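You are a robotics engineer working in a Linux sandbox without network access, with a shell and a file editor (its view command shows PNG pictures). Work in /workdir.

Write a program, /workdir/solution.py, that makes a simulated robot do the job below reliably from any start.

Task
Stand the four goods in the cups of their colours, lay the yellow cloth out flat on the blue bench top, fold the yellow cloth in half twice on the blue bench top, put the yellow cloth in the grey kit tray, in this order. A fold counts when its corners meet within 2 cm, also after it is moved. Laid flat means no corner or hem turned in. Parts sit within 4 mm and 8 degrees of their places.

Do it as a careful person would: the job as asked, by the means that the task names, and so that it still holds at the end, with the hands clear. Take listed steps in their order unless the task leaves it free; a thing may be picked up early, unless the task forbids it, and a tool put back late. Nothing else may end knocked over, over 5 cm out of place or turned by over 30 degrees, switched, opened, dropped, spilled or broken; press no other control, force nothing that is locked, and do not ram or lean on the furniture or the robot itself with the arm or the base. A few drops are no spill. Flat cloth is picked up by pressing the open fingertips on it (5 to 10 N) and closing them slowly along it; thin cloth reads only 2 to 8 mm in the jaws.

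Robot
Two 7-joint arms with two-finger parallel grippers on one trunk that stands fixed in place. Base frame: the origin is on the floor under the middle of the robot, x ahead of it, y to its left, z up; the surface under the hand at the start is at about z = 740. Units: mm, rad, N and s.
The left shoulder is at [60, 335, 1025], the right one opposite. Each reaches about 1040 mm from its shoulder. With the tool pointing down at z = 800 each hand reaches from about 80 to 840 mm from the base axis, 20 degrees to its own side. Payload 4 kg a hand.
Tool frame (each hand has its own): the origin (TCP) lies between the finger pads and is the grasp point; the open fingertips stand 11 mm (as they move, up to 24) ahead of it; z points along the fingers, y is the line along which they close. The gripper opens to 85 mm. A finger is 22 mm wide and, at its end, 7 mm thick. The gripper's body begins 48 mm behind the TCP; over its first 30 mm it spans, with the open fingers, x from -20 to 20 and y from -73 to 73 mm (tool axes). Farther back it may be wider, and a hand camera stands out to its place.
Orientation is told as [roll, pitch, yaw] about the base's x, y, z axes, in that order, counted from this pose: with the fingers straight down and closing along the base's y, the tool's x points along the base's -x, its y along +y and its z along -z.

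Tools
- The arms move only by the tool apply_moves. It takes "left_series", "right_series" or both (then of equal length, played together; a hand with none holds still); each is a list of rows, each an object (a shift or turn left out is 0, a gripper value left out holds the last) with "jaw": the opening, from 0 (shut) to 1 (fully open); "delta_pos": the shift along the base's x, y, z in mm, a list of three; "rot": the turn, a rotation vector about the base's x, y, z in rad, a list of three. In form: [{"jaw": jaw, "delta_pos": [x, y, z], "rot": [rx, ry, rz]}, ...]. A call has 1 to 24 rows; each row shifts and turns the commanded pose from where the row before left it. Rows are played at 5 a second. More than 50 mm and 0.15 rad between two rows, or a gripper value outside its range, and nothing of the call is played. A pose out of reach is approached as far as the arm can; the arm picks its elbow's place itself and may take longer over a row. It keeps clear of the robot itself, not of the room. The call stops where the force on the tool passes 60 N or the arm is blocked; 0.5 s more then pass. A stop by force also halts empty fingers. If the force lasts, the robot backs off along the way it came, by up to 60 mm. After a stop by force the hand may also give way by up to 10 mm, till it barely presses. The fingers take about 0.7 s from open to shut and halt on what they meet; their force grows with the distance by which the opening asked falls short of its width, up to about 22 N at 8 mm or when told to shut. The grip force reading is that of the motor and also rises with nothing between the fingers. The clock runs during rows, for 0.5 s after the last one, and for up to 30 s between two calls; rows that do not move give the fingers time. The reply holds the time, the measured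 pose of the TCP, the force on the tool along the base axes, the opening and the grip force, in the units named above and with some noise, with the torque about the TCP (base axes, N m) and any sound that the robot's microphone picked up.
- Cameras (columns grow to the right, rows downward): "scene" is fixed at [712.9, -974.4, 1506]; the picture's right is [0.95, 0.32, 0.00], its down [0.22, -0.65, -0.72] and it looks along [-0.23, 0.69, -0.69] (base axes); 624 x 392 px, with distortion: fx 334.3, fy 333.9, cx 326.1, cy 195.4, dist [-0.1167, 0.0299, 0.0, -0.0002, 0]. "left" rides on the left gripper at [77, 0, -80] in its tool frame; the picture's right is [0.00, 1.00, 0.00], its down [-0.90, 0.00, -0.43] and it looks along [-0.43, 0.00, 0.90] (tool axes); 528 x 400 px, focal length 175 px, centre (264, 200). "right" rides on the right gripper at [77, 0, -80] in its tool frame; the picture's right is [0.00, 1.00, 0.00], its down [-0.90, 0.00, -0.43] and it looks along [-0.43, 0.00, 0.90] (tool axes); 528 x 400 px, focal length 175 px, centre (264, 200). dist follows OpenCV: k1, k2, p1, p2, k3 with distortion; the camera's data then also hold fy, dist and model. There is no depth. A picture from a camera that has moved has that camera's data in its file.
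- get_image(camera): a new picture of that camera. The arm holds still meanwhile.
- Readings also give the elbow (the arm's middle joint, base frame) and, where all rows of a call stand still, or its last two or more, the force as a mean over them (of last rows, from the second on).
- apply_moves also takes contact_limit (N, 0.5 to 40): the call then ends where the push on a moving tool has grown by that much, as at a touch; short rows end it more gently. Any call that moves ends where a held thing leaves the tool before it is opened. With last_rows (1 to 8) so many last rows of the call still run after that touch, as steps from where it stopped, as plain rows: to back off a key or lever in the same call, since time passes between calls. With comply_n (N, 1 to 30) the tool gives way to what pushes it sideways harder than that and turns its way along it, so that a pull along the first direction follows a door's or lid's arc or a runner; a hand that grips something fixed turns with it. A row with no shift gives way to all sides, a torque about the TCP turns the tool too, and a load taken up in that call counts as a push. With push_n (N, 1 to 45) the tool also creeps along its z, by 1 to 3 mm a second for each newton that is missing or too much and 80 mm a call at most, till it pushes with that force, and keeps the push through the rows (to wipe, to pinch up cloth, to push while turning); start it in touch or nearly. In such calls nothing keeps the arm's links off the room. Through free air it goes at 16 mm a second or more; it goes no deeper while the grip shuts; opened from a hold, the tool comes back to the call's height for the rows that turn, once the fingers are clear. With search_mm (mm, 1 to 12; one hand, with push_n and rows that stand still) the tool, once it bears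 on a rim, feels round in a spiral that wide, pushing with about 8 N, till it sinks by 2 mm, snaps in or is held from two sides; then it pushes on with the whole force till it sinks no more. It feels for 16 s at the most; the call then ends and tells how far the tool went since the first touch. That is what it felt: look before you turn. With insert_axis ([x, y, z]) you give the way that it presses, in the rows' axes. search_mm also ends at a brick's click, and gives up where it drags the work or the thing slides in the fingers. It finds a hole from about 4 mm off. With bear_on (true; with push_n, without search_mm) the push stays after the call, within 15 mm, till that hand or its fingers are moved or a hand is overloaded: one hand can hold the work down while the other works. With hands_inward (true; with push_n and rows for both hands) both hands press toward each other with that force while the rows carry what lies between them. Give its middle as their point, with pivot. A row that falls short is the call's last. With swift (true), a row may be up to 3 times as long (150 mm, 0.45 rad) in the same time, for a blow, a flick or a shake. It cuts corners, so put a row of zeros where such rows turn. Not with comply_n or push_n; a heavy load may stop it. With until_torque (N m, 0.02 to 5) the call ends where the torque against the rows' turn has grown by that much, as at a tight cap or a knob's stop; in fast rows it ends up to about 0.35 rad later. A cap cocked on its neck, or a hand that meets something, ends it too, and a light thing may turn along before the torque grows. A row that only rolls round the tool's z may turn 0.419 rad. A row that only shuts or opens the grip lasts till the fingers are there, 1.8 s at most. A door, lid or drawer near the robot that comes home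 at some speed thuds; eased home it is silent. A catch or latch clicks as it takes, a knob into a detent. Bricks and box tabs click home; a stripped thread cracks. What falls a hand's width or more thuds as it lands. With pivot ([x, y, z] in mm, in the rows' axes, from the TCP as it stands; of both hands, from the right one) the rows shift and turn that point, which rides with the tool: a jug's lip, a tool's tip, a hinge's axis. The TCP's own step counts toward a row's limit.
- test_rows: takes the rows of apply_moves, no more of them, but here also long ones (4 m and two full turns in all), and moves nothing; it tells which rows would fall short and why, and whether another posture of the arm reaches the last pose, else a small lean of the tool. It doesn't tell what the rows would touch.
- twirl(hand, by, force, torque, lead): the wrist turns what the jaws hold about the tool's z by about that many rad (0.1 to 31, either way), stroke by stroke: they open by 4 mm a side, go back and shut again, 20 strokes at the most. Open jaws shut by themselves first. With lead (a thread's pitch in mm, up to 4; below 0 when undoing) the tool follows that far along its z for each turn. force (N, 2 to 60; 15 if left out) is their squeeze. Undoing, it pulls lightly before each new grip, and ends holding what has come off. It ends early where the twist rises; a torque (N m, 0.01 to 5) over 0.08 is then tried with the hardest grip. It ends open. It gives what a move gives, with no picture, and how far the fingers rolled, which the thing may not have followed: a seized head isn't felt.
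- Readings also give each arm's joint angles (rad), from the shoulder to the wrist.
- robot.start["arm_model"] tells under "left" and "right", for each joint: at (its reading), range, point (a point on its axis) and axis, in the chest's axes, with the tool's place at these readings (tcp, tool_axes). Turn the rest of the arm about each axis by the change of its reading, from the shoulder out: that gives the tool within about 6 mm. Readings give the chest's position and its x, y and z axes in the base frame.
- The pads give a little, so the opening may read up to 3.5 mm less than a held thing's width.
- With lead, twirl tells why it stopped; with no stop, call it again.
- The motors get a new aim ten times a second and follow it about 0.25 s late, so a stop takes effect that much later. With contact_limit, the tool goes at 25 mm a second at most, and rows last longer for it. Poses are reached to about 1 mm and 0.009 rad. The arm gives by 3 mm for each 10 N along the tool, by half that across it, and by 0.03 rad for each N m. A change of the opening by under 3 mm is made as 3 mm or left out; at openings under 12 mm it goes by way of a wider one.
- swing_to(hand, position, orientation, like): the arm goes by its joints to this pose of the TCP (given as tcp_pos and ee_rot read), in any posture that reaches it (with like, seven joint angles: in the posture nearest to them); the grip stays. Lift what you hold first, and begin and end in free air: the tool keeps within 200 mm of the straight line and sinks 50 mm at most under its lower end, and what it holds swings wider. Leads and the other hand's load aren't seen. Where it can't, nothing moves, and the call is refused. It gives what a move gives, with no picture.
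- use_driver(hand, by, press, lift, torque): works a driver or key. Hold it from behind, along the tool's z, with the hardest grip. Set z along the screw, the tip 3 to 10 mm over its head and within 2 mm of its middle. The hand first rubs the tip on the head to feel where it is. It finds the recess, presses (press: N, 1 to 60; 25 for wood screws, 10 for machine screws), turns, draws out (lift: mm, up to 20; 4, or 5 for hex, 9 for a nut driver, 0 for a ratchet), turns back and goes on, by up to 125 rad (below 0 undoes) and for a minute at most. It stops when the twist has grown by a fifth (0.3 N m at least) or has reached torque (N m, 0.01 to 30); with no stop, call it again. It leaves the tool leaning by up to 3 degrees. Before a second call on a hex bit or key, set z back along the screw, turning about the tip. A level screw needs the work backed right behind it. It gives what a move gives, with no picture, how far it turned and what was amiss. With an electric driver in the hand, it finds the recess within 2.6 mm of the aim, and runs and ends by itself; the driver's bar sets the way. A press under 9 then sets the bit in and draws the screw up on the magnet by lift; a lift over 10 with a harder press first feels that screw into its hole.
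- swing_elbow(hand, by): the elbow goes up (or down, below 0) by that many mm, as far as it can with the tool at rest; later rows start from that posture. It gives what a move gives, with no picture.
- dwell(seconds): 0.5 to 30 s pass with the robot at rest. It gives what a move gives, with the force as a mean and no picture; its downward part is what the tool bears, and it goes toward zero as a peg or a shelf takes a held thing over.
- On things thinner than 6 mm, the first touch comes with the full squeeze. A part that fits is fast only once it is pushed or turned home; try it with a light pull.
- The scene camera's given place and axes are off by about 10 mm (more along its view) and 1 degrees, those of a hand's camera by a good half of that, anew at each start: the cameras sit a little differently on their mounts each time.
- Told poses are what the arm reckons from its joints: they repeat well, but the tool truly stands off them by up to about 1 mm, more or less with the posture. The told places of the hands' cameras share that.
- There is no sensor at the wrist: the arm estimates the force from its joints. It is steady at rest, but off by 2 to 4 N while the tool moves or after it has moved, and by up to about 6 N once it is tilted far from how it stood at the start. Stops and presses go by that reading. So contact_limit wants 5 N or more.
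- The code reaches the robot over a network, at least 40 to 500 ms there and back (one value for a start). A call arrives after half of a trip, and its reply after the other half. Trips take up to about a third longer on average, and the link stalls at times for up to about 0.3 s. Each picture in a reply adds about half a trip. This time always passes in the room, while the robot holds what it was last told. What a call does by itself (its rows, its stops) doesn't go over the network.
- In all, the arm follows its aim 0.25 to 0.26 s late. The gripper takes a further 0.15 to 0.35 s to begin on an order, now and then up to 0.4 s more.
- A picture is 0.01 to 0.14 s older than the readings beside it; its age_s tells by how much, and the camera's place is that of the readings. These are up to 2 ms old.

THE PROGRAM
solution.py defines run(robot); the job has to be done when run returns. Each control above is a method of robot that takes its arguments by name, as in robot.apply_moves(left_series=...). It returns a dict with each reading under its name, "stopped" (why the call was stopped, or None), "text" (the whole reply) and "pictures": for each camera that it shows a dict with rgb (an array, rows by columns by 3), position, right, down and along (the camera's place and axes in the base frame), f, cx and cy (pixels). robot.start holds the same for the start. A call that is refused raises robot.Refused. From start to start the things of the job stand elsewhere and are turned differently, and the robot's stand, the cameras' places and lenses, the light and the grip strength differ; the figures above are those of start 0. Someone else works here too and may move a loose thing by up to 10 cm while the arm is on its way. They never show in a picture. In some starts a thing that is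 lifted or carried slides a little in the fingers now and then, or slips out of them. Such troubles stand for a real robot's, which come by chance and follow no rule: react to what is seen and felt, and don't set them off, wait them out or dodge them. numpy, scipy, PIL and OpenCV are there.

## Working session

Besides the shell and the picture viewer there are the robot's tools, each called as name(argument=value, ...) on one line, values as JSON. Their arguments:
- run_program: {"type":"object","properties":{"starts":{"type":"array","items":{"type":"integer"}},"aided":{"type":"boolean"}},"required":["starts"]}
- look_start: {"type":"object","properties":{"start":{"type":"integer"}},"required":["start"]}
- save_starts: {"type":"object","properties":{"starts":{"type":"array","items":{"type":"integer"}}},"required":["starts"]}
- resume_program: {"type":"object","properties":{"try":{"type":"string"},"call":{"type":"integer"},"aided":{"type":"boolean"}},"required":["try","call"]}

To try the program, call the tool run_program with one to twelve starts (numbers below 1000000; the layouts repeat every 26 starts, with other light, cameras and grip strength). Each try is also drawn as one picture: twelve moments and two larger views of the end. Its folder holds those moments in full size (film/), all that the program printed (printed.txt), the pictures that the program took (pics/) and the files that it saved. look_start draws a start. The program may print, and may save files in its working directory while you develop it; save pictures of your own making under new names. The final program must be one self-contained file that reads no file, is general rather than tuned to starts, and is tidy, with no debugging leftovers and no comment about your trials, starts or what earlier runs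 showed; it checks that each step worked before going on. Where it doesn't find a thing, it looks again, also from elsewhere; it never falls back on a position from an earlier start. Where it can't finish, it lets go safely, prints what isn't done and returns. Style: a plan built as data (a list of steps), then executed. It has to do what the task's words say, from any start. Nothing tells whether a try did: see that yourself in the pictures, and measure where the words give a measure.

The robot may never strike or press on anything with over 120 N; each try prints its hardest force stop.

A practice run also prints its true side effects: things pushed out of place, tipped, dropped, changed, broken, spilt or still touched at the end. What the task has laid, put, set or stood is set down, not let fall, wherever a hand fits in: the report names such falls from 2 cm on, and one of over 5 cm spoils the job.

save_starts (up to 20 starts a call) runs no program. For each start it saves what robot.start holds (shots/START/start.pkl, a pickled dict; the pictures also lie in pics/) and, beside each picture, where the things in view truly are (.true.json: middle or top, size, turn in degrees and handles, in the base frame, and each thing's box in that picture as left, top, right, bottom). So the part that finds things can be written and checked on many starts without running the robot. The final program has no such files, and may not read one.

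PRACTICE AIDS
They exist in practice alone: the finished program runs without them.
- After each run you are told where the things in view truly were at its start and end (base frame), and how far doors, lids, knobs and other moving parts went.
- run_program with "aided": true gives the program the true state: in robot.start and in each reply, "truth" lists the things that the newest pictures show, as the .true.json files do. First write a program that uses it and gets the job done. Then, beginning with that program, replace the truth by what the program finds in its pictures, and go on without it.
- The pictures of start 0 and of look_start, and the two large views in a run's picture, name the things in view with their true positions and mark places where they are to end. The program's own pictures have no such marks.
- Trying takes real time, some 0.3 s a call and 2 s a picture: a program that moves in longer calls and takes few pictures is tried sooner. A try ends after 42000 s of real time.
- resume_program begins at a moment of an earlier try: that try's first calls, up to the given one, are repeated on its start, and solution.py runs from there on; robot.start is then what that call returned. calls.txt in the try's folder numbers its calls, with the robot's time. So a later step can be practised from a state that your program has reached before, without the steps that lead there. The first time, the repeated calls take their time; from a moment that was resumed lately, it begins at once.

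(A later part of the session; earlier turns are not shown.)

```bash
cd /workdir && cat src/70_cloth_seen.py src/72_cloth_hands.py
```

```text
# ---------------------------------------------------------------- the cloth's outline

CLOTH = 315.0    # side of the square cloth
SPACING = 2.0    # between the points of an outline


def cross(a, b):
    return a[..., 0] * b[..., 1] - a[..., 1] * b[..., 0]


class Outline:
    """The cloth's silhouette on a level surface, as evenly spaced points that run anticlockwise."""

    def __init__(self, points):
        points = gaussian_filter1d(points, 0.8, axis=0, mode="wrap")
        area = cross(points, np.roll(points, -1, 0)).sum() / 2
        loop = np.r_[points, points[:1]][::int(np.sign(area))]
        run = np.r_[0, np.cumsum(np.linalg.norm(np.diff(loop, axis=0), axis=1))]
        self.points = np.stack([np.interp(np.arange(0, run[-1], SPACING), run, loop[:, k]) for k in (0, 1)], 1)
        self.area = abs(float(area))
        moments = cv2.moments(self.points.astype(np.float32))
        self.middle = np.array([moments["m10"], moments["m01"]]) / moments["m00"]

    @property
    def spread(self):
        """The share of the cloth's full area that it covers."""
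        return self.area / CLOTH ** 2

    def angles(self, arm):
        """The inner angle at every point, between the points that far before and after it."""
        steps = int(arm / SPACING)
        before, after = (np.roll(self.points, shift, 0) - self.points for shift in (steps, -steps))
        return np.arctan2(cross(after, before), (after * before).sum(1)) % (2 * np.pi)

    @cached_property
    def corners(self):
        """Indices of the points where the outline bends sharply outward."""
        angles = (self.angles(10.0) + self.angles(24.0) + self.angles(44.0)) / 3
        return np.flatnonzero((angles == minimum_filter1d(angles, 17, mode="wrap")) & (angles < 2.5))

    def between(self, first, last):
        """The points from one index on to another."""
        return self.points[(first + np.arange((last - first) % len(self.points) + 1)) % len(self.points)]

    def depth(self, xy):
        """How far a point lies inside the outline."""
        return cv2.pointPolygonTest(self.points.astype(np.float32), tuple(map(float, xy)), True)

    @cached_property
    def frame(self):
        """The four corners, anticlockwise, of the quadrilateral whose sides fit the outline best."""
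        corners = cv2.boxPoints(cv2.minAreaRect(self.points.astype(np.float32))).astype(float)
        corners = corners[::int(np.sign(cross(corners[1] - corners[0], corners[2] - corners[1])))]
        for _ in range(3):
            sides = np.roll(corners, -1, 0) - corners
            offsets = self.points[:, None] - corners
            nearest = np.abs(cross(sides, offsets) / np.linalg.norm(sides, axis=1)).argmin(1)
            shares = (offsets * sides).sum(2) / (sides ** 2).sum(1)
            lines = []
            for k in range(4):
                points = self.points[(nearest == k) & (np.abs(shares[:, k] - 0.5) < 0.42)]
                points = points if len(points) > 5 else corners[[k, (k + 1) % 4]]
                lines.append(cv2.fitLine(points.astype(np.float32), cv2.DIST_L1, 0, 0.01, 0.01).reshape(2, 2))
            if any(abs(cross(lines[k - 1][0], lines[k][0])) < 0.5 for k in range(4)):
                break
            corners = np.array([p + u * cross(q - p, v) / cross(u, v)
                                for (u, p), (v, q) in zip(lines[-1:] + lines, lines)], float)
        return corners

    @property
    def sides(self):
        return np.linalg.norm(np.roll(self.frame, -1, 0) - self.frame, axis=1)

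    @property
    def corner_gaps(self):
        """How far the outline stays from each corner of its frame."""
        return np.linalg.norm(self.points[:, None] - self.frame, axis=2).min(0)

    def corner_toward(self, way):
        """The index of the frame's corner that lies farthest in a direction."""
        return int(np.argmax(self.frame @ way))

    def side_toward(self, way):
        """The index of the frame's side, and of its first corner, that faces a direction."""
        return int(np.argmax(cross(way, np.roll(self.frame, -1, 0) - self.frame)))

    def side_point(self, k, share=0.5):
        """The place on the outline at a share of the way along the frame's side k, and the inward direction there."""
        a, b, c, d = np.roll(self.frame, -k, 0)
        point = a + share * (b - a)
        inward = unit(d + share * (c - d) - point)
        offsets = self.points - point
        close = (np.abs(cross(offsets, inward)) < 30) & (offsets @ inward < 60)
        return point + inward * (np.median(offsets[close] @ inward) if close.any() else 0.0), inward

    @property
    def raggedness(self):
        """The greatest distance from the outline to its frame."""
        frame = self.frame.astype(np.float32)
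        return max(abs(cv2.pointPolygonTest(frame, tuple(point), True)) for point in self.points)


def trace_cloth(view, level=BENCH_Z + 2):
    """The outline of the largest yellow patch in a picture (or None), and whether all of it shows."""
    count, labels, stats, _ = cv2.connectedComponentsWithStats(cv2.morphologyEx(view.mask("yellow"), cv2.MORPH_CLOSE, disc(1)))
    if count < 2 or stats[1:, cv2.CC_STAT_AREA].max() < 300:
        return None, False
    patch = (labels == 1 + stats[1:, cv2.CC_STAT_AREA].argmax()).astype(np.uint8)
    pixels, normals = view.outline(patch)
    if len(pixels) < 30:
        return None, False
    beyond = pixels + 4 * normals
    fingers = (sample(view.hsv[..., 1], beyond) < 0.2) & (beyond[:, 1] > 0.55 * view.size[1])
    whole = view.inside(cv2.findNonZero(patch)[:, 0], 5).all() and fingers.sum() < 4
    return Outline(view.on_level(pixels, level)), bool(whole)


def bluntness(view, outline, k):
    """How far the cloth's border in a close picture stays from where the edges at the outline's corner k would meet."""
    corner = outline.frame[k]
    points = view.on_level(view.outline(view.mask("yellow"))[0], BENCH_Z + 2)
    points = points[np.linalg.norm(points - corner, axis=1) < 90]
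    lines = []
    for j in (1, -1):
        edge = unit(outline.frame[(k + j) % 4] - corner)
        near = points[(np.abs((points - corner) @ edge - 36) < 20) & (np.abs(cross(edge, points - corner)) < 14)]
        if len(near) < 10:
            return max(outline.corner_gaps[k], 12.0)
        lines.append((np.median(cross(edge, near - corner)), edge))
    offsets, edges = zip(*lines)
    meeting = corner + np.linalg.solve([across(edge) for edge in edges], offsets)
    outward = -unit(edges[0] + edges[1])
    return float(((meeting - points) @ outward).min())
# ---------------------------------------------------------------- handling the cloth

# The fingers close across the yaw, from the opening, while the hand shifts by the level vector draw.
# The hand leans away from the other one by the splay, and begins to close after so many rows of delay.
Grip = namedtuple("Grip", "xy yaw opening draw splay delay", defaults=(np.zeros(2), 0.0, 0))
# A straight pull that lays hanging cloth down; the heading points from the right hand to the left one.
Lay = namedtuple("Lay", "end direction heading travel")

LIGHT_PUSH, FIRM_PUSH = 7.0, 20.0    # newtons: the first takes the top layer alone, the second those below it too

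PARKED = {"left": Pose(np.array([470.0, 360.0, 950.0]), tool(np.pi), JAW_MAX),
          "right": Pose(np.array([460.0, -450.0, 950.0]), tool(-2.6), JAW_MAX)}
RETREAT = {"left": np.array([-170.0, 10.0, 50.0]), "right": np.array([-100.0, -260.0, 30.0])}


def reaching(hand, tip, yaw, jaw=0.0, splay=np.zeros(2), level=False):
    """The pose with the fingertips at tip, leant from or toward the shoulder as far as the arm requires;
    if level, only in the way that keeps both fingertips at one height."""
    outward = unit((tip - SHOULDER[hand])[:2])
    if posture(hand, tip, FINGERS_DOWN).span < 450:
        outward = -outward
    if level:
        outward = along(yaw) * np.copysign(1.0, along(yaw) @ outward)
    poses = []
    for lean in np.arange(0.0, 0.6 if level else 1.2, 0.04):
        rot = tool(yaw, 0.0, splay + lean * outward)
        pose = Pose(tip - rot[:, 2] * fingertip(jaw), rot, jaw)
        arm = posture(hand, pose.pos, rot)
        slack = min(714 - arm.span, arm.span - 290, 200 * (1.88 - arm.bend), 200 * (arm.bend - 0.33))
        if slack > 0:
            return pose
        poses.append((slack - 20 * lean, pose))
    return max(poses, key=lambda option: option[0])[1]


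def slant(pose):
    return float(np.arccos(np.clip(-pose.rot[2, 2], -1, 1)))


def overhead(xy, distance):
    """A pose from which the left hand's camera sees what lies round xy, clear of its own fingers."""
    outward = xy - SHOULDER["left"][:2]
    xy = xy + max(380 - norm(outward), 0) * unit(outward)
    for lean in np.arange(0.0, 0.7, 0.05):
        rot = tool(np.pi, 0.0, lean * unit(outward))
        pose = Pose(at(xy, BENCH_Z) - rot @ np.array([77 - 0.1 * distance, 0, distance - 80]), rot, JAW_MAX)
        if ease("left", pose.pos, rot) > 0:
            break
    return pose


def look_at_cloth(job, label="seen"):
    """Find the whole outline of the cloth, first where it is expected and then along the bench."""
    bench, xy, outline = job.bench, job.cloth_place, None
    places = [np.array([(bench.near + bench.far) / 2 - 60, bench.left - y]) for y in (300, 550, 750)]
    for distance in (420, 460, 500, 500, 500, 500):
        xy = np.clip(xy, [300, -200], [720, bench.left - 200])
        job.shift(with_parked({"left": overhead(xy, distance)}))
        outline, whole = trace_cloth(job.look("left"))
        if whole or not outline and not places:
            break
        xy = outline.middle if outline else places.pop(0)
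    if not outline:
        raise Trouble("the cloth was not found")
    job.cloth, job.cloth_place = outline, outline.middle
    debug_tell(job, label, job.cloth)


def cloth_room(job, points):
    """How far points lie inside the part of the bench where the hands can work on the cloth."""
    cups = np.array([job.tray.cup(colour) for colour in CUPS])
    to_cups = np.linalg.norm(points[..., None, :] - cups, axis=-1).min(-1)
    return np.min([(job.bench.margins(points) - [20, 60, 12, 130]).min(-1), job.tray.distance(points) - 40, to_cups - 95], 0)


def clearance(job, poses):
    """How far the hands in these poses stay from the tray, the goods and the walls, less a margin."""
    points = job.obstacles()
    return min(min(hand_gap(pose, points[np.linalg.norm(points - pose.pos, axis=1) < 220]), job.wall_gap(pose) - 10) - 8
               for pose in poses)


def plan_lays(job, angles, span, width, travels, signs=(1, -1), wish=None):
    """Lays with these headings that have room on the bench, those that are easiest to reach first. The function
    wish adds costs for the places where they might end."""
    bench = job.bench
    ends = np.stack(np.meshgrid(np.arange(max(bench.near, 255), bench.far, 10.0), np.arange(-200, 420, 10.0)), -1).reshape(-1, 2)
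    border = np.array([(a, b) for a in np.linspace(0, 1, 6) for b in np.linspace(-0.5, 0.5, 5) if a in (0, 1) or abs(b) == 0.5])
    options = []
    for angle, sign, travel in itertools.product(angles, signs, travels):
        line, direction = along(angle), sign * across(along(angle))
        # The cloth's lower edge first touches the bench some way after the start.
        swept = ends[:, None] + (15 - border[:, :1] * (0.9 * travel + 15)) * direction + border[:, 1:] * width * line
        cost = 4 * np.maximum(-cloth_room(job, swept).min(1), 0) + 0.6 * (max(travels) - travel) + 100 * abs(angle - angles[0])
        for hand, (back, most) in itertools.product(HANDS, ((0, 690), (0.8 * travel, 760), (travel, 820))):
            tips = ends - back * direction + SIDE[hand] * span / 2 * line
            distance = np.linalg.norm(tips - SHOULDER[hand][:2], axis=1)
            cost += (0.5 * np.maximum(distance - most, 0) + 0.03 * distance) * (1 if span else 0.3)
            cost += 0.5 * np.maximum(400 - distance, 0) + 2 * np.maximum(260 - tips[:, 0], 0)
            cost += 4 * np.maximum(138 - bench.margins(tips)[:, 1], 0)
        if wish:
            cost += wish(ends, direction)
        options.append((cost.min(), Lay(ends[cost.argmin()], direction, angle, travel)))
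    return [lay for _, lay in sorted(options, key=lambda option: option[0])]


class Hold:
    """Grips for one hand or both, and the poses in which the hands carry the cloth by them."""

    def __init__(self, grips):
        self.grips, self.slack = grips, 0.0
        tips = {hand: grip.xy + grip.draw for hand, grip in grips.items()}
        line = tips["left"] - tips["right"] if len(grips) == 2 else np.zeros(2)
        self.middle, self.span = np.mean(list(tips.values()), 0), norm(line)
        self.heading = np.pi / 2 + wrap(heading(line) - np.pi / 2)

    def poses(self, middle, height, angle, wider=0.0, level=False, lean=0.0):
        reach = (self.span + self.slack + wider) / 2 * along(angle)
        return {hand: reaching(hand, at(middle + SIDE[hand] * reach, BENCH_Z + height), grip.yaw + angle - self.heading,
                               0.0, lean - SIDE[hand] * grip.splay * along(angle), level)
                for hand, grip in self.grips.items()}

    def open_poses(self, height):
        return {hand: reaching(hand, at(grip.xy, BENCH_Z + height), grip.yaw, grip.opening,
                               -SIDE[hand] * grip.splay * along(self.heading), level=True)
                for hand, grip in self.grips.items()}

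    def comfort(self, job, lay):
        """How well the arms can take these grips and make the lay with them; below 0 they cannot."""
        start = lay.end - lay.travel * lay.direction
        stages = [self.open_poses(5), self.poses((self.middle + start) / 2, 150, (self.heading + lay.heading) / 2),
                  self.poses(start, 200, lay.heading), self.poses(lay.end, 10, lay.heading)]
        comforts = [ease(hand, pose.pos, pose.rot) for poses in (stages[0], stages[-1]) for hand, pose in poses.items()]
        comforts += [2 * arm_gap(poses) for poses in stages + [self.poses(self.middle, 60, self.heading), hovering(stages[0])] if len(poses) == 2]
        comforts += [3 * clearance(job, poses.values()) for poses in (stages[0], stages[2], stages[3])]
        comforts += [roll_room(hand, [poses[hand] for poses in stages]) for hand in self.grips]
        return min(comforts) + 0.02 * np.minimum(comforts, 150).mean()


def best_hold(job, grips, lays_for):
    """Share two grips out to the hands, or give one to the left, and turn each hand the way that suits it best.
    Returns the hold, the first of its lays that the arms can make, and their comfort."""
    options = []
    for order in itertools.permutations(grips):
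        hold = Hold(dict(zip(HANDS, order)))
        if abs(hold.heading - np.pi / 2) > 1.9:
            continue
        turned = [Hold({hand: grip._replace(yaw=grip.yaw + flip) for hand, grip, flip in zip(HANDS, order, flips)})
                  for flips in itertools.product((0, np.pi), repeat=len(grips))]
        for lay in lays_for(hold)[:6]:
            options.append(max(((each, lay, each.comfort(job, lay)) for each in turned), key=lambda option: option[2]))
            if options[-1][2] > 0:
                break
    return max(options, key=lambda option: option[2])


def holding(job):
    return [hand for hand in HANDS if 0.7 < job.arms.opening(hand) < 18]


def hovering(poses):
    """The poses raised over the goods, with the hands a little farther apart."""
    return {hand: pose._replace(pos=pose.pos + [0, 30 * SIDE[hand] * (len(poses) - 1), 145]) for hand, pose in poses.items()}


def with_parked(poses):
    """These poses, and for a hand that has none a place out of the other's way."""
    if arm_gap({**PARKED, **poses}) > 70:
        return {**PARKED, **poses}
    return {**{hand: pose._replace(pos=pose.pos + RETREAT[hand]) for hand, pose in PARKED.items()}, **poses}


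def approach(job, poses):
    """Bring the hands from above to just over these poses, and park a hand that has none."""
    job.shift({**with_parked(poses), **hovering(poses)})
    job.go({hand: pose._replace(pos=pose.pos + 40 * UP) for hand, pose in poses.items()},
           {**{hand: pose._replace(pos=pose.pos + 11 * np.sin(slant(pose)) * UP) for hand, pose in poses.items()}, "step": 15})


def pinch(job, hold, push=LIGHT_PUSH):
    """Press the open fingertips on the cloth and close them along it. Returns whether all grips took;
    if not, the hands let go."""
    arms, grips = job.arms, hold.grips
    approach(job, hold.open_poses(5 + (TRAY_FLOOR_Z - BENCH_Z) * (job.tray.distance(hold.middle) < 0)))
    rows = int(np.ceil(max(grip.opening for grip in grips.values()) / 13))
    shares = [{hand: np.clip((row - grip.delay) / rows, 0, 1) for hand, grip in grips.items()}
              for row in range(rows + 3 + max(grip.delay for grip in grips.values()))]
    if push > LIGHT_PUSH:
        job.go({**{hand: Pose() for hand in grips}, "rows": 2}, push_n=push)
    if arms.move(*({hand: Pose(arms.pos(hand) + share[hand] * at(grip.draw, 0.0), None, (1 - share[hand]) * grip.opening)
                    for hand, grip in grips.items()} for share in shares), push_n=push):
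        arms.move({**{hand: Pose(jaw=0.0) for hand in grips}, "rows": 4}, push_n=push)
    debug("pinched", [arms.opening(hand) for hand in grips], [round(arms.tip(hand)[2]) for hand in grips])
    if set(holding(job)) == set(grips):
        return True
    open_hands(job, {hand: -at(grip.draw, 0.0)[:2] for hand, grip in grips.items()}, 50.0)
    return False


def hang_and_lay(job, hold, lay, length, last_height, tilt=0.0):
    """Lift the cloth, of which this length hangs down, and pull it along the lay while lowering it, at first
    so gently that the bench draws its lower edge back. At the end the fingers point back by the tilt."""
    def leg(back, height, step=25, level=False):
        lean = -tilt * min(1.0, 1.15 - back / lay.travel) * lay.direction
        return {**hold.poses(lay.end - back * lay.direction, height, lay.heading, level=level, lean=lean), "step": step}

    start = lay.end - lay.travel * lay.direction
    legs = [{**hold.poses(hold.middle, 50, hold.heading, wider=-hold.slack, level=True), "step": 25}]
    for share in np.linspace(0, 1, 5)[1:]:
        legs.append({**hold.poses(hold.middle + share ** 2 * (start - hold.middle), 50 + (length - 35) * min(1.5 * share, 1),
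                                  hold.heading + share * (lay.heading - hold.heading), wider=(share - 1) * hold.slack), "step": 40})
    job.go(*legs, {"rows": 4})
    debug_look(job, hold, "hanging")
    knee = 0.7 * length
    back = min(1.15 * knee, 0.62 * lay.travel)
    job.go(leg(back, knee), leg((back + 25) / 2, knee / 2 + 14), leg(25, last_height + 14, level=True), leg(0, last_height, 15, level=True))
    if set(holding(job)) != set(hold.grips):
        raise Trouble("the cloth slipped out of the fingers")


def open_hands(job, shifts, opening):
    """Open the fingers while the hands shift by their level vectors, and lift them off."""
    here = {hand: job.arms.pos(hand) for hand in shifts}
    legs = [{hand: Pose(here[hand] + share * at(shift, 0.0), None, share * opening) for hand, shift in shifts.items()}
            for share in (1 / 3, 2 / 3, 1, 1)]
    job.go(*legs, {**{hand: Pose(here[hand] + at(1.3 * shift, 70.0)) for hand, shift in shifts.items()}, "step": 24})


def free_hands(job):
    """Set down whatever cloth the hands still hold, where the bench is clear, and open them."""
    hands = holding(job)
    empty = [hand for hand in HANDS if hand not in hands]
    if empty:
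        job.arms.move({hand: Pose(jaw=45.0) for hand in empty}, {}, {hand: job.rise(hand)[hand] for hand in empty})
    if hands:
        job.arms.move({"left": Pose(), **{hand: PARKED[hand] for hand in empty}})
        hold = Hold({hand: Grip(job.arms.tip(hand)[:2], yaw_of(job.arms.rot(hand)), 0.0, splay=0.15) for hand in hands})
        lay = plan_lays(job, [np.pi / 2], 200, 300, [250], [1])[0]
        height = job.arms.tip(hands[0])[2] - BENCH_Z
        if height > 70:
            job.arms.move(hold.poses(hold.middle, height, hold.heading), hold.poses(lay.end - 200 * lay.direction, height, hold.heading),
                          {**hold.poses(lay.end, 20, hold.heading), "step": 30})
        open_hands(job, {hand: np.zeros(2) for hand in hands}, 45.0)
    job.unwind()
```

```bash
cd /workdir && cat src/73_smooth.py src/74_spread.py
```

```text
# ---------------------------------------------------------------- smoothing the cloth with the fingertips

BLUNT = 5.0    # a corner that ends this far short of a right angle's tip is turned in or pleated


def stroke_poses(hand, way, yaw):
    """Poses of one orientation with the shut fingertips just above the places along a way."""
    rot = max((reaching(hand, at(xy, BENCH_Z), yaw) for xy in way), key=slant).rot
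    return [Pose(at(xy, BENCH_Z + 5) - rot[:, 2] * fingertip(0.0), rot, 0.0) for xy in way]


def stroke_options(job, hand, way):
    """The hand's poses along a way at its three best yaws, as (comfort, poses)."""
    options = []
    for twist in np.arange(8) * np.pi / 4:
        poses = stroke_poses(hand, way, heading(way[-1] - way[0]) + twist)
        comfort = min(30.0, 3 * clearance(job, poses), *(ease(hand, pose.pos, pose.rot) for pose in poses))
        options.append((comfort - 6 * abs(np.cos(twist)) - 25 * slant(poses[0]) - 100 * (comfort < 0), poses))
    return sorted(options, key=lambda option: -option[0])[:3]


def plan_strokes(job, ways):
    """Share two ways out to the hands and turn each hand as suits it best. Returns the comfort and the poses."""
    options = []
    for order in itertools.permutations(ways):
        choices = [stroke_options(job, hand, way) for hand, way in zip(HANDS, order)]
        for (first, left), (second, right) in itertools.product(*choices):
            pairs = [dict(zip(HANDS, poses)) for poses in zip(left, right)]
            gap = min(map(arm_gap, pairs + [hovering(pairs[0]), hovering(pairs[-1])]))
            options.append((first + second + min(gap, 20) - 100 * (gap < 0), {"left": left, "right": right}))
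    return max(options, key=lambda option: option[0])


def start_stroke(job, way, push):
    """Touch the cloth at the start of a way with the shut fingertips of the hand that suits it best. Returns that hand
    and its poses along the way at the height of the touch."""
    comfort, hand, poses = max(((comfort - 20 * arm_cost, hand, poses) for arm_cost, hand in enumerate(HANDS)
                                for comfort, poses in stroke_options(job, hand, way)), key=lambda option: option[0])
    if comfort < -50:
        return None, []
    debug_stroke({hand: poses}, push)
    approach(job, {hand: poses[0]})
    job.go({hand: Pose(), "rows": 3}, push_n=push)
    return hand, [pose._replace(pos=pose.pos + job.arms.pos(hand) - poses[0].pos) for pose in poses]


def end_stroke(job, poses):
    job.go({**{hand: Pose(job.arms.pos(hand) + 40 * UP) for hand in poses}, "step": 20}, hovering(poses))
    look_at_cloth(job)


def tug(job, k):
    """Press a fingertip on the very tip of the cloth's corner k and draw it outward, which opens a pleat behind it."""
    outline = job.cloth
    outward = unit(outline.frame[k] - outline.middle)
    tip = outline.points[np.argmax(outline.points @ outward)]
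    hand, poses = start_stroke(job, [tip - 2 * outward, outline.frame[k] + 14 * outward], 4.0)
    if hand:
        job.go({hand: poses[1], "step": 8}, push_n=4.0)
        end_stroke(job, {hand: poses[1]})


def brush(job, k):
    """Sweep a fingertip outward just above the cloth's corner k, which turns a flap on top of it out,
    and press that flat."""
    corner, gap = job.cloth.frame[k], job.cloth.corner_gaps[k]
    hand, poses = start_stroke(job, [corner + depth * unit(job.cloth.middle - corner) for depth in (2 * gap + 28, 12, 2)], 3.0)
    if hand:
        start, end, tip = (Pose(pose.pos + 3 * UP) for pose in poses)
        job.go({hand: start}, {hand: end, "step": 8})
        job.go({hand: tip, "rows": 4}, push_n=5.0)
        end_stroke(job, {hand: poses[2]})


def corner_spot(outline, k, depth):
    """The place nearest to the frame's corner k that lies this deep inside the outline."""
    corner = outline.frame[k % 4]
    grid = corner + np.stack(np.meshgrid(*[np.arange(-120.0, 121, 3)] * 2), -1).reshape(-1, 2)
    for xy in grid[np.argsort(np.linalg.norm(grid - corner, axis=1))]:
        if outline.depth(xy) >= depth:
            return xy
    return outline.middle


def plan_tow(job, outline, k):
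    """Poses for both hands that draw the cloth away by the corners of side k, or None if there is no room for it."""
    first, second = (corner_spot(outline, k + j, 15.0) for j in (0, 1))
    edge = unit(second - first)
    outward = -across(edge)
    wider = np.clip((CLOTH - 35 - norm(second - first)) / 2, 0, 10) * edge
    for distance in (90.0, 65.0, 40.0):
        if cloth_room(job, outline.frame[[k, (k + 1) % 4]] + distance * outward).min() > -12:
            comfort, poses = plan_strokes(job, [[xy, xy + distance / 2 * outward + side * wider, xy + distance * outward + side * wider]
                                               for xy, side in ((first, -1), (second, 1))])
            if comfort > -50:
                return poses
    return None


def tow(job, k):
    """Press the shut fingertips on the corners of side k and draw the cloth along, which straightens all that trails."""
    arms, poses = job.arms, plan_tow(job, job.cloth, k)
    if not poses:
        return
    debug_stroke(poses)
    approach(job, {hand: path[0] for hand, path in poses.items()})
    job.go({**{hand: Pose() for hand in HANDS}, "rows": 3}, push_n=4.5)
    shifts = {hand: arms.pos(hand) - path[0].pos for hand, path in poses.items()}
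    job.go(*({**{hand: Pose(path[k].pos + shifts[hand]) for hand, path in poses.items()}, "step": 12} for k in (1, 2)), push_n=4.5)
    job.cloth_place = job.cloth.middle + (poses["left"][-1].pos - poses["left"][0].pos)[:2]
    end_stroke(job, {hand: path[-1] for hand, path in poses.items()})


def is_square(outline):
    """Whether the outline is the cloth's whole square, with no hem turned in."""
    debug("square?", outline.spread, outline.sides, outline.corner_gaps, outline.raggedness)
    return outline.spread > 0.97 and outline.sides.min() > CLOTH - 11 and outline.raggedness < 5 + 0.7 * outline.corner_gaps.max()


def is_sharp(job, k):
    """Whether the cloth's corner k lies out to its tip; unless it plainly does not, look at it closely."""
    if job.cloth.corner_gaps[k] > 14:
        return False
    xy = np.minimum(job.cloth.frame[k], [job.bench.far - 100, job.bench.left - 170])
    job.shift(with_parked({"left": overhead(xy, 240)}))
    gap = bluntness(job.look("left"), job.cloth, k)
    debug_corner(job, k, gap)
    return gap < BLUNT


def open_corner(job, way):
    """Work on the corner that lies in a direction until it is sharp. Returns whether it is."""
    for remedy in (tug, brush, tug, None):
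        k = job.cloth.corner_toward(way)
        if is_sharp(job, k):
            return True
        if not remedy or job.cloth.corner_gaps[k] > 36:
            return False
        remedy(job, k)


def smooth_cloth(job, direction):
    """Tow the cloth against the direction of its lay, to the sides and forward while that may help, and open its
    corners. Returns the directions of the corners that stay turned in, or None if it needs another lay anyway."""
    for _ in range(2):
        for way, least in zip((-direction, across(direction), -across(direction), direction), (0.72, 0.85, 0.88, 0.9)):
            if is_square(job.cloth) or job.cloth.spread < least:
                break
            k = job.cloth.side_toward(way)
            if job.cloth.corner_gaps[[k, (k + 1) % 4]].max() < 26:
                tow(job, k)
        if job.cloth.spread < 0.91 or job.cloth.corner_gaps.max() > 36:
            return None
        blunt = [way for way in job.cloth.frame - job.cloth.middle if not open_corner(job, way)]
        if blunt or is_square(job.cloth):
            return blunt
    return None
# ---------------------------------------------------------------- spreading the cloth

# One lift and lay: by a "tip" alone, by the two ends of the "length", or by the corners of an "edge";
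# a "turn" is a lift by two opposite sides after which the cloth is laid the other side up.
Lift = namedtuple("Lift", "kind hold lay length")


def tip_grip(outline, index, opening=48.0):
    """A grip that closes across a tip of the outline."""
    tip = outline.points[index]
    flanks = outline.points[(index + np.r_[-22:-8, 9:23]) % len(outline.points)]
    inward = unit(flanks.mean(0) - tip)
    return Grip(tip + 26 * inward, heading(inward), opening)


def flank_grip(outline, index, partner, opening):
    """A grip on the edge beside a tip, on the side that lies farther from the line to the partner tip."""
    points = outline.points
    flanks = [points[(index + way * np.array([26, 36, 46])) % len(points)][::way] for way in (1, -1)]
    axis = unit(points[partner] - points[index])
    before, place, after = max(flanks, key=lambda flank: abs(cross(axis, flank[1] - points[index])))
    inward = across(unit(after - before))
    return Grip(place + 12 * inward, heading(inward), opening)


def corner_grip(outline, index, partner, opening):
    """A grip at a corner that closes along the edge toward the partner corner, with the inner finger at rest."""
    if outline.angles(50.0)[index] < 1.2:
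        return tip_grip(outline, index)
    corner = outline.points[index]
    edge = unit(outline.points[partner] - corner)
    inward = across(edge) * np.sign(cross(edge, outline.middle - corner))
    xy = corner + edge * (opening / 2 + 5) + 11 * inward
    for _ in range(20):
        inner, outer = (outline.depth(xy + side * opening / 2 * edge) for side in (1, -1))
        if inner < 8:
            xy = xy + 1.5 * inward
        elif outer < 4:
            xy = xy + 1.5 * edge
    return Grip(xy, heading(inward), opening, opening / 2 * edge)


def edge_pairs(outline, last):
    """Pairs of corners, as (cost, first, second), ordered by how much they look like the ends of one of the
    cloth's own edges. What trailed in the last lay hung lowest, so it is a true corner."""
    points, angles = outline.points, outline.angles(30.0)
    ahead = points @ last.lay.direction if last else np.zeros(len(points))
    ahead = (ahead - ahead.min()) / (200 if outline.spread > 0.92 else 15)
    pairs = []
    for first, second in itertools.permutations(outline.corners, 2):
        chord = points[second] - points[first]
        offsets = cross(outline.between(first, second) - points[first], unit(chord))
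        if 210 < norm(chord) < 345 and offsets.max() < 70:
            cost = max(CLOTH - 5 - norm(chord), 3 * (norm(chord) - CLOTH - 8), 0) / 25
            cost += offsets.max() / 12 - offsets.min() / 25 + ahead[[first, second]].min()
            bluntness = np.maximum(np.abs(angles[[first, second]] - np.pi / 2) - 0.2, 0).sum()
            pairs.append((cost + bluntness * (2 if outline.spread > 0.6 else 1), first, second))
    return sorted(pairs)


def lift_by_two(job, kind, grips):
    """The lift by two grips, laid sideways on, or None if the arms cannot make it."""
    def lays_for(hold):
        body = cross(along(hold.heading), job.cloth.middle - hold.middle)
        signs = [np.sign(body) * (1 if kind == "turn" else -1)] if abs(body) > 40 else [1, -1]
        angles = np.pi / 2 + np.array([0, 0.3, -0.3])
        return plan_lays(job, angles, hold.span, max(hold.span, CLOTH), [460, 400, 340], signs)

    hold, lay, comfort = best_hold(job, grips, lays_for)
    debug("comfort", comfort)
    length = 230.0 if kind == "turn" else 295 * min(1.0, 295 / hold.span)
    return Lift(kind, hold, lay, length) if comfort > 0 and hold.span > 165 else None


def side_grips(outline, k, share, inset, opening):
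    """Grips that close along side k, at a share of its length, and along the opposite side, straight across."""
    return [Grip(point + inset * inward, heading(inward), opening)
            for point, inward in (outline.side_point(k, share), outline.side_point((k + 2) % 4, 1 - share))]


def lift_to_turn(job, way, opening):
    """The lift that turns the cloth over. It leaves a wide flap with the corner that lies in this direction on top."""
    k = job.cloth.corner_toward(way)
    options = sorted([(k, 0.22), ((k - 1) % 4, 0.78)], key=lambda side: abs(job.cloth.side_point(*side)[1][0]))
    return next(filter(None, (lift_by_two(job, "turn", side_grips(job.cloth, *side, 12.0, opening)) for side in options)), None)


def lift_by_edge(job, last, limit, opening):
    outline = job.cloth
    for cost, first, second in edge_pairs(outline, last)[:4]:
        debug("pair", cost, outline.points[first].round(), outline.points[second].round())
        grips = [corner_grip(outline, first, second, opening), corner_grip(outline, second, first, opening)]
        lift = cost < limit and lift_by_two(job, "edge", grips)
        if lift:
            lift.hold.slack = np.clip(CLOTH - 8 - norm(outline.points[first] - outline.points[second]), 0, 14)
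            return lift
    return None


def lift_by_length(job, last, opening):
    """One grip is taken beside the blunter end, so that the two free corners do not come to lie on each other."""
    outline, points = job.cloth, job.cloth.points
    distances = np.linalg.norm(points[:, None] - points, axis=2)
    ends = np.unravel_index(distances.argmax(), distances.shape)
    if distances.max() < 290:
        return None
    if last.kind == "tip":
        sharp, blunt = sorted(ends, key=lambda end: -points[end] @ last.lay.direction)
    else:
        sharp, blunt = sorted(ends, key=lambda end: outline.angles(60.0)[end])
    second = flank_grip(outline, blunt, sharp, opening) if distances.max() > 350 else tip_grip(outline, blunt)
    return lift_by_two(job, "length", [tip_grip(outline, sharp), second])


def lift_by_tip(job, last, opening):
    """The lift by the tip that trailed last, else by another one, else by a place within the outline."""
    outline = job.cloth
    merits = np.linalg.norm(outline.points - outline.middle, axis=1) - 12 * outline.angles(24.0)
    if last:
        merits -= outline.points @ last.lay.direction
    tips = sorted({*outline.corners, merits.argmax()}, key=lambda index: -merits[index])
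    grips = [tip_grip(outline, index, opening) for index in tips[:4]]
    grips += [Grip((point + outline.middle) / 2, yaw, opening)
              for point in [outline.middle, *outline.points[tips[:4]]] for yaw in job.tray.yaw + np.array([0, np.pi / 2])]
    lays = plan_lays(job, [0.0, -0.5], 0.0, 220, [490, 450, 410], [1])
    for grip in grips:
        hold, lay, comfort = best_hold(job, [grip], lambda _: lays)
        if comfort > -5 and outline.depth(grip.xy) > 0:
            return Lift("tip", hold, lay, 410.0)
    raise Trouble("the cloth lies out of reach")


def next_lift(job, history, misses, blunt):
    """Choose how to lift the cloth next. Hung from one tip, it shows a true corner; hung by its length, a second
    one next to it; hung by these two, it opens. A narrow grip takes the top layer alone but may miss."""
    spread, last, kinds = job.cloth.spread, (history or [None])[-1], [lift.kind for lift in history]
    opening = (44.0 if spread > 0.85 else 40.0 if spread > 0.56 else 36.0) + 5 * min(misses, 4)
    lift = blunt and lift_to_turn(job, blunt[0], opening)
    if spread > 0.8 or spread > 0.56 and kinds[-6:] != ["edge"] * 6 or kinds[-1:] == ["length"]:
        lift = lift or lift_by_edge(job, last, 9.0, opening)
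    elif kinds[-1:] != ["edge"]:
        lift = lift_by_edge(job, last, 1.2, opening)
    # Where the first rounds have not opened the cloth, it is hung from two tips in turn.
    second_tip = kinds.count("tip") > 2 and kinds[-1] == "tip" != kinds[-2]
    if not lift and kinds[-1:] != ["length"] and "tip" in kinds[-3:] and not second_tip:
        lift = lift_by_length(job, last, opening)
    return lift or lift_by_tip(job, last, (40.0 if kinds.count("tip") > 1 else 48.0) + 6 * min(misses, 5))


def spread_cloth(job):
    """Lift and lay the cloth, each time by better corners, and smooth it until it lies flat and ready to fold."""
    history, misses = [], 0
    for _ in range(40):
        try:
            look_at_cloth(job)
            last = history[-1] if history else None
            blunt = None if last and last.kind == "turn" else smooth_cloth(job, last.lay.direction if last else along(0.0))
            if blunt == [] and plan_first_fold(job):
                return
            lift = next_lift(job, history, misses, blunt)
            debug_hold(lift.hold, lift.lay, lift.kind)
            if not pinch(job, lift.hold):
                misses += 1
                continue
            hang_and_lay(job, lift.hold, lift.lay, lift.length, 12.0)
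            open_hands(job, {hand: SIDE[hand] * norm(grip.draw) * along(lift.lay.heading)
                             for hand, grip in lift.hold.grips.items()}, 56.0)
            history, misses = history + [lift], 0
            job.cloth_place = lift.lay.end - lift.length / 2 * lift.lay.direction
        except Trouble as trouble:
            note(f"The cloth needs another try: {trouble}.")
            free_hands(job)
            history, misses = [], misses + 1
            if misses > 7:
                break
    raise Trouble("the cloth does not lie flat")
```

```bash
cd /workdir && cat exp/dbg.py exp/pic.py exp/v5.py exp/s2.py dev/hook.py; cat src/50_job.py
```

```text
# ======== dev helpers for the cloth stage
import os
_LIMIT = 900
VAR = dict(w1=38.0, w2=58.0, lead=2, allow=4.0, tilt=0.5, slack=-1.0, stow=16.0)
def truth(job):
    for e in _LOG[::-1]:
        for t in e[1].get('truth') or []:
            if 'own_corners' in t: return t
def debug_tell(job, label, outline=None):
    t = truth(job)
    if not t: note(label, 'call', len(_LOG) - 1); return
    c = np.array(t['own_corners'])
    d = [norm(c[k] - c[(k + 1) % 4]) for k in range(4)] + [norm(c[0] - c[2]), norm(c[1] - c[3])]
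    note(label, 'call', len(_LOG) - 1, c.astype(int).tolist(), np.round(d).astype(int).tolist(), 'open', t['lies_open'], 'top', t['top_z'])
def debug_look(job, hold, label):
    pass
def debug_corner(job, k, gap):
    note('corner', len(_LOG) - 1, k, gap)
def debug_hold(hold, lay, kind='fold'):
    note('hold', len(_LOG) - 1, {h: [*np.round(g.xy, 1).tolist(), round(float(g.yaw), 2), g.opening] for h, g in hold.grips.items()}, 'span', hold.span, 'lay', lay.end, lay.direction, lay.travel, kind, 'slack', hold.slack)
def debug_stroke(poses, push=0):
    note('stroke', [[(p.pos + p.rot[:, 2] * fingertip(0.0))[:2].round().astype(int).tolist() for p in path] for path in poses.values()], 'comfort', 0, [round(slant(p[0]), 2) for p in poses.values()])
def soft_goods(job):
    try: stand_goods(job)
    except Trouble as t: note('goods failed', t); free_carrier(job)
PLAN[1] = PLAN[1]._replace(action=soft_goods)
# extra pictures for developing the fold checks
_hang = hang_and_lay
def hang_and_lay(job, hold, lay, length, last_height, tilt=0.0):
    if last_height < 12.0:
        for hand in HANDS: job.look(hand)
        note('pic pinch', len(_LOG) - 1)
    _hang(job, hold, lay, length, last_height, tilt)
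def low_look(job, xy, yaw, hand, distance=115, pitch=-0.7):
    rot = tool(yaw, pitch)
    pose = Pose(at(xy - distance * along(yaw), BENCH_Z) - rot @ np.array([77.0, 0, -80]), rot, JAW_MAX)
    pose = pose._replace(pos=pose.pos + UP * (BENCH_Z + 24 - hand_corners(pose)[:, 2].min()))
    up = pose._replace(pos=pose.pos + 110 * UP)
    if min(ease(hand, p.pos, p.rot) for p in (pose, up)) > 10 and clearance(job, [pose]) > 5 and job.bench.left - posture(hand, pose.pos, rot).wrist[1] > 130 and arm_gap(with_parked({hand: pose})) > 40:
        job.shift({**with_parked({hand: pose}), hand: up}); job.go({hand: pose}, {}); job.look(hand)
        note('pic low', len(_LOG) - 1)
        job.go({hand: up})
        return True
_fold = fold
def fold(job, lift, push, tilt, length, width):
    try: _fold(job, lift, push, tilt, length, width)
    finally:
        if job.cloth.spread < 0.6 and not holding(job):
            c = np.array(truth(job)['own_corners'])[:, :2]
            spots = [c.mean(0)] if length < 200 else [c[np.argmax(c[:, 0])], c[np.argmin(c[:, 0])]]
            for xy in spots:
                job.shift(with_parked({'left': overhead(np.minimum(xy, [job.bench.far - 100, 999]), 190)})); job.look('left'); note('pic top', len(_LOG) - 1)
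_slide = slide_cloth
def slide_cloth(job, goal, way):
    _slide(job, goal, way)
    xy = np.array(truth(job)['own_corners'])[:, :2].mean(0)
    job.shift(with_parked({'left': overhead(xy, 190)})); job.look('left'); note('pic top', len(_LOG) - 1)
    out = heading(xy - job.cloth.middle)
    any(low_look(job, xy, out + np.pi + d, 'left') for d in (0, 0.4, -0.4, 0.8, -0.8))
_stow = stow_cloth
def stow_cloth(job):
    try: _stow(job)
    finally:
        if not holding(job):
            xy = np.array(truth(job)['own_corners'])[:, :2].mean(0)
            if job.tray.distance(xy) < 0:
                pose = viewpoint('right', xy, 885.0, facing('right', xy, 0.5), 0.1)
                job.look_from('right', pose); note('pic tray', len(_LOG) - 1)
PLAN[5] = PLAN[5]._replace(action=stow_cloth)
# endless: fold variants, with close pictures for developing the checks
_count = [0]
def pick(job):
    n = int(abs(job.robot.start['left_tcp_pos'][0]) * 10) + _count[0]; _count[0] += 1
    VAR.update(w2=[38.0, 58.0][n % 2], lead=[0, 2][n % 2], tilt=[0.0, 0.5][n // 2 % 2]); note('var', dict(VAR))
def again(job): raise Trouble('again')
PLAN[2:] = [Step('pick', pick, free_hands, 0, 9)] + PLAN[2:6] + [Step('again', again, lambda job: None, 5, 99)]
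# stow variants
def corners(job): return np.array(truth(job)['own_corners'])
def err4(c): return max(norm(a - b) for a, b in itertools.combinations(c, 2))
def tell(job, label):
    c = corners(job); en = along(job.tray.yaw - np.pi / 2); m = c.mean(0)[:2]
    if label == 'start': job.order = np.argsort(c[:, 2])
    note('res', '%-8s w%4.1f E%2.0f' % (label, job.arms.opening('right'), err4(c)), ' '.join('(%3.0f,%3.0f,%2.0f)' % (-(p[:2] - m) @ en, (p[:2] - m) @ across(en), p[2] - 740) for p in c[job.order]),
         'top %.0f' % (truth(job)['top_z'] - 740), 'at', job.tray.local(m).round(), 'F', job.arms.force('right').round())
def stow_moves(job, V):
    bay, entry = job.tray.point(CLOTH_BAY, 0), along(job.tray.yaw - np.pi / 2)
    tell(job, 'start')
    edge, inward = job.cloth.side_point(job.cloth.side_toward(entry))
    if V['grip'] == 'scoop':
        w = V['bite'] + 20; yaw = job.tray.yaw
        grip = Grip(edge + (V['bite'] - w / 2) * inward, heading(-inward) + np.pi / 2, w, w / 2 * inward); ahead = V['bite']
    else:
        yaw = job.tray.yaw - np.pi / 2
        grip = Grip(edge + V['bite'] * inward, heading(-inward), V['w']); ahead = V['bite']
    hold = Hold({CARRIER: grip})
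    debug_hold(hold, Lay(bay, entry, 0, 0), "stow")
    if not pinch(job, hold, V['push']): raise Trouble("the fingers missed the cloth")
    tell(job, 'gripped')
    end = bay + (85 - ahead) * entry
    def leg(xy, height, tilt, step=20): return {CARRIER: reaching(CARRIER, at(xy, BENCH_Z + height), yaw, 0.0, -tilt * entry), "step": step}
    t = V['tilt']; length = 157 - ahead
    if V['way'] == 'tow':
        job.go(leg(hold.middle + 15 * entry, 30, 0.2 * t), leg(bay - 135 * entry, 100, 0.6 * t), leg(bay - 60 * entry, 100, t)); tell(job, 'raised')
        job.go(leg(end - 25 * entry, 40, t), leg(end, 24, t, 12)); tell(job, 'towed')
    else:
        job.go(leg(hold.middle + 15 * entry, 30, 0.2 * t), leg(bay - 160 * entry, length + 25, 0.6 * t), leg(bay - 70 * entry, length + 20, t)); tell(job, 'raised')
        job.go(leg(end - 0.6 * length * entry, 0.8 * length, t), leg(end - 25 * entry, 45, t), leg(end, 24, t, 12)); tell(job, 'towed')
    if V['low'] < 24:
        job.go({**leg(end, V['low'], t, 5)}, {}); tell(job, 'low')
    open_hands(job, {CARRIER: (V['open'] / 2 + 2) * entry if V['grip'] == 'scoop' else 0 * entry}, V['open']); tell(job, 'free')
# ======== dev only
import pickle as _pk, time as _tm, traceback as _tb
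np.set_printoptions(precision=2, suppress=True, linewidth=220)
_f = open('dbg.txt', 'w'); _LOG = []
def _fmt(x):
    if isinstance(x, (float, np.floating)): return '%.2f' % x
    if isinstance(x, (Tray, Bench)): return str(np.array(x))
    return str(x)
def debug(*a): print('   ', *map(_fmt, a), file=_f, flush=True)
def note(*a): print('##', *map(_fmt, a), file=_f, flush=True)
class _Rec:
    def __init__(s, r): s._r = r; s.start = r.start; s.Refused = r.Refused; _LOG.append(('start', r.start, {}))
    def __getattr__(s, n):
        def f(**k):
            t = _tm.time(); r = getattr(s._r, n)(**k); _LOG.append((n, r, k))
            o = {a: b for a, b in k.items() if 'series' not in a}
            if 'left_tcp_pos' in r:
                hs = [h for h in HANDS if h + '_series' in k or k.get('hand') == h]
                print(len(_LOG) - 1, 't%.1f' % r['t'], n if n != 'apply_moves' else 'mv%d' % len(k[hs[0] + '_series']), o or '',
                      *['%s%s w%.1f F%s e%d' % (h[0], np.round(r[h + '_tcp_pos']).astype(int).tolist(), r[h + '_gripper_width'], np.round(r[h + '_contact_force']).astype(int).tolist(), r[h + '_elbow'][1]) for h in hs],
                      r['stopped'] or '', *[f'{a}: {b}' for a, b in r.items() if 'reach' in a or 'sound' in a or 'heard' in a], file=_f, flush=True)
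            else: print(len(_LOG) - 1, n, o, file=_f, flush=True)
            if r.get('t', 0) > globals().get('_LIMIT', 1e9): raise RuntimeError('dev time limit')
            return r
        return f
_run = run
_JOBS = []; _init0 = Job.__init__
def _init1(self, robot): _JOBS.append(self); _init0(self, robot)
Job.__init__ = _init1
def run(robot):
    t = _tm.time()
    try: _run(_Rec(robot))
    except Exception: print(_tb.format_exc(), file=_f, flush=True); print('CRASH')
    finally:
        print('wall %.0f cpu %.0f' % (_tm.time() - t, _tm.process_time()), file=_f, flush=True)
        _pk.dump(_LOG, open('log.pkl', 'wb'))
        j = _JOBS[0]
        _pk.dump(dict(cams={h: vars(c) for h, c in j.cameras.items()}, bench=tuple(j.bench), tray=tuple(j.tray)), open('job.pkl', 'wb'))
# ---------------------------------------------------------------- what the robot knows, and looking around

def hand_boxes(opening):
    """The hand as boxes in tool axes: their middles and half sizes."""
    tip, half = fingertip(opening), opening / 2
    spans = [((-20, 20), (-max(half + 31, 58), max(half + 31, 58)), (-78, -48)),    # body
             ((-42, 42), (-62, 62), (-105, -78)),
             ((-62, 46), (-46, 46), (-330, -105)),                                # wrist
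             ((35, 108), (-16, 16), (-112, -62)),                                 # camera
             ((35, 95), (-48, 48), (-180, -120))]
    for s in (-1, 1):
        spans += [((-11, 11), sorted((s * half, s * (half + 9))), (tip - 22, tip)),
                  ((-13, 13), sorted((s * half, s * (half + 17))), (tip - 42, tip - 22)),
                  ((-20, 20), sorted((s * half, s * (half + 31))), (-48, tip - 42))]
    spans = np.array(spans, float)
    return spans.mean(2), (spans[..., 1] - spans[..., 0]) / 2


def hand_corners(pose):
    middles, halves = hand_boxes(pose.jaw)
    signs = np.array(list(itertools.product((-1, 1), repeat=3)))
    return pose.pos + (middles[:, None] + halves[:, None] * signs).reshape(-1, 3) @ pose.rot.T


def hand_gap(pose, points, boxes=slice(None)):
    """The least distance from the hand to any of the points."""
    if not len(points):
        return 99.0
    middles, halves = hand_boxes(pose.jaw)
    over = np.abs(((points - pose.pos) @ pose.rot)[:, None] - middles[boxes]) - halves[boxes]
    return float((np.linalg.norm(np.maximum(over, 0), axis=2) + np.minimum(over.max(2), 0)).min())


TRAVEL_Z = BENCH_Z + 135  # fingertips at this height pass over every good


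def above(pose, z=TRAVEL_Z):
    """The pose raised until the lowest part of the hand is at z."""
    return pose._replace(pos=pose.pos + UP * (z - hand_corners(pose)[:, 2].min()))


class Job:
    """The robot together with all that it has found out."""

    def __init__(self, robot):
        self.robot, self.arms = robot, Arms(robot)
        self.cameras, self.views = {}, []
        for hand in HANDS:
            picture = robot.start["pictures"][hand]
            self.cameras[hand] = Camera(picture, self.arms.pos(hand))
            self.cameras[hand].balance(picture)
            self.views.append(View(hand, self.cameras[hand], picture, self.arms.pos(hand)))
        self.bench = self.tray = None
        self.goods, self.load = {}, None
        self.seated, self.lost, self.upset = set(), set(), set()    # colours of goods
        self.heap = np.zeros((0, 3))
        self.cloth = self.crease = None      # the cloth's outline, and the side of it that is its last fold
        self.cloth_place = np.array([500.0, 200.0])
        self.missed_folds = 0

    def look(self, hand):
        picture = self.robot.get_image(camera=hand)["pictures"][hand]
        self.views = self.views[-15:] + [View(hand, self.cameras[hand], picture, self.arms.pos(hand))]
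        return self.views[-1]

    def pose(self, hand):
        return Pose(self.arms.pos(hand), self.arms.rot(hand), self.arms.opening(hand))

    def go(self, *legs, **options):
        """Move, and treat any stop as trouble."""
        stopped = self.arms.move(*legs, **options)
        if stopped:
            raise Trouble(stopped)

    def rise(self, hand):
        """A leg straight up to where the hand passes over all goods, if it is not there yet."""
        here = self.pose(hand)
        return {hand: Pose(at(here.pos, max(here.pos[2], above(here).pos[2])))}

    def travel(self, hand, goal):
        """Legs that take the empty hand over everything to a pose above the goods."""
        start = self.rise(hand)[hand].pos
        path = self.arms.trace([{hand: Pose(start)}, {hand: goal}])[hand]
        lowest = min(hand_corners(pose._replace(jaw=goal.jaw))[:, 2].min() for pose in path if pose.pos[2] > start[2] - 1 or pose.jaw is not None)
        extra = UP * max(0.0, TRAVEL_Z - 5 - lowest)
        return [{hand: Pose(start + extra)}, {hand: goal._replace(pos=goal.pos + extra)}, {hand: goal}]

    def shift(self, goals):
        """Take both hands over the goods to their goals: together, or one after the other if that keeps the arms apart."""
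        def gap(legs):
            path = self.arms.trace(legs)
            return min(15.0, *(arm_gap(dict(zip(HANDS, poses))) for poses in zip(path["left"][1:], path["right"][1:])))

        rise = {**self.rise("left"), **self.rise("right")}
        orders = [[goals]] + [[{hand: goals[hand]} for hand in order] for order in itertools.permutations(HANDS)]
        self.go(*max(([rise] + legs for legs in orders), key=gap), {})

    def unwind(self):
        """Lift each empty hand whose arm has fallen short of a pose, and swing that arm back to how it stood at first."""
        start = self.robot.start
        for hand in sorted(self.arms.cramped):
            self.arms.move({hand: Pose(at(self.arms.pos(hand), max(self.arms.pos(hand)[2], TRAVEL_Z + 80)))})
            if self.arms.pos(hand)[2] > TRAVEL_Z + 60:
                with contextlib.suppress(Trouble):
                    self.arms.call("swing_to", hand=hand, position=list(start[hand + "_tcp_pos"]),
                                   orientation=list(start[hand + "_ee_rot"]), like=list(start[hand + "_joint angles"]))
        self.arms.cramped.clear()

    def look_from(self, hand, pose):
        self.go(*self.travel(hand, pose), {})
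        return self.look(hand)

    def wall_gap(self, pose):
        """The least distance from the hand to the walls behind and left of the bench."""
        return float(self.bench.margins(hand_corners(pose))[:, [1, 3]].min())

    def obstacles(self, without=None):
        """Points on the tray and on the goods."""
        ahead, left = (np.linspace(-half, half, int(half / 4)) for half in TRAY_HALF)
        rim = [self.tray.point(u, v) for u in ahead for v in left[[0, -1]]]
        rim += [self.tray.point(u, v) for u in (ahead[0], CUP_ROW - 35, ahead[-1]) for v in left]
        cups = [self.tray.cup(colour) + (radius + 2) * circle(16) for colour, (_, radius) in CUPS.items()]
        goods = [placing.cloud() for colour, placing in self.goods.items() if colour != without]
        return np.concatenate([at(rim, TRAY_RIM_Z), at(np.concatenate(cups), CUP_RIM_Z)] + goods)

    def resting(self, hand):
        """A pose high up at the hand's own side, out of the other hand's way."""
        y = min(self.bench.left - 190, 340.0) if hand == "left" else -400.0
        return Pose(np.array([400.0, y, 1080.0]), tool(SIDE[hand] * 1.2), JAW_MAX)


def viewpoint(hand, xy, z, yaw, pitch=0.0):
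    """A pose from which the hand's camera has xy well in view, drawn in until the arm reaches it."""
    rot = tool(yaw, pitch)
    pos = at(xy, z) + at(along(yaw), 0.0) * (77 - (z + 80 - BENCH_Z) * np.tan(0.36 - pitch))
    for _ in range(60):
        if ease(hand, pos, rot) > 0:
            break
        outward = unit(at(pos - SHOULDER[hand], 0.0))
        pos = pos + 10 * outward * (1 if norm((pos - SHOULDER[hand])[:2]) < 450 else -1)
    return Pose(pos, rot, JAW_MAX)


def facing(hand, xy, twist):
    """The yaw that points away from the hand's shoulder toward xy, twisted the way that its wrist turns."""
    return heading(xy - SHOULDER[hand][:2]) + SIDE[hand] * twist


def bench_tour(job, height=1020.0):
    """Pictures from above that together cover the bench."""
    bench = job.bench
    for hand, y in (("right", bench.right + 250), ("right", bench.right + 500), ("left", bench.left - 280)):
        for x in (bench.near + 180, bench.far - 150):
            xy = np.array([x, y])
            other = HANDS[hand == "left"]
            job.go({hand: Pose(at(job.arms.pos(hand), max(job.arms.pos(hand)[2], TRAVEL_Z + 40)))},
                   {hand: viewpoint(hand, xy, height, facing(hand, xy, 0.5)), other: job.resting(other)}, {})
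            yield job.look(hand)


def trace_heap(views, bench):
    """Points that are yellow in every picture that shows them."""
    grid = np.stack(np.meshgrid(np.arange(bench.near, bench.far, 12.0), np.arange(bench.right, bench.left, 12.0),
                                BENCH_Z + np.array([8.0, 30, 50, 70])), -1).reshape(-1, 3)
    yellow, bare = np.zeros(len(grid)), np.zeros(len(grid))
    for view in views:
        pixels = view.project(grid)
        yellow += view.inside(pixels) * sample(view.mask("yellow"), pixels)
        bare += view.inside(pixels) * sample(view.mask("blue"), pixels)
    return grid[(yellow > 1.5) & (bare < 0.5)]


def get_bearings(job):
    """Look at the cups and the bench's edges from several poses, and calibrate both cameras on them."""
    job.bench = rough_bench(job.views)
    job.arms.side_wall = job.bench.left
    found = next(filter(None, map(spot_cups, itertools.chain(job.views[-1:], bench_tour(job)))), None)
    if not found:
        raise Trouble("the tray's cups were not found")
    job.tray = found[0]
    for _ in range(3):
        cups = job.tray.point(CUP_ROW, 0)
        end = np.array([(job.bench.near + job.bench.far) / 2 - 60, job.bench.left - 230])
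        views = []
        for z, twist, pitch in ((1000, 0.25, 0.0), (880, 0.25, 0.25), (880, 1.6, 0.1), (880, 3.1, 0.1)):
            left = Pose(at([np.clip(end[0], 420, 600), min(end[1], 330)], z + 15), tool(twist + 0.4 * (twist < 3), 0.0), JAW_MAX)
            job.go({"right": viewpoint("right", cups, z, facing("right", cups, twist), pitch), "left": left}, {})
            views += [job.look(hand) for hand in HANDS]
        job.bench, job.tray, agreement = calibrate(views, job.cameras)
        if agreement > 0.85:
            job.arms.side_wall = job.bench.left
            job.heap = trace_heap(views, job.bench)
            if len(job.heap):
                job.cloth_place = job.heap[:, :2].mean(0)
            return
    raise Trouble("the cameras could not be calibrated")
```

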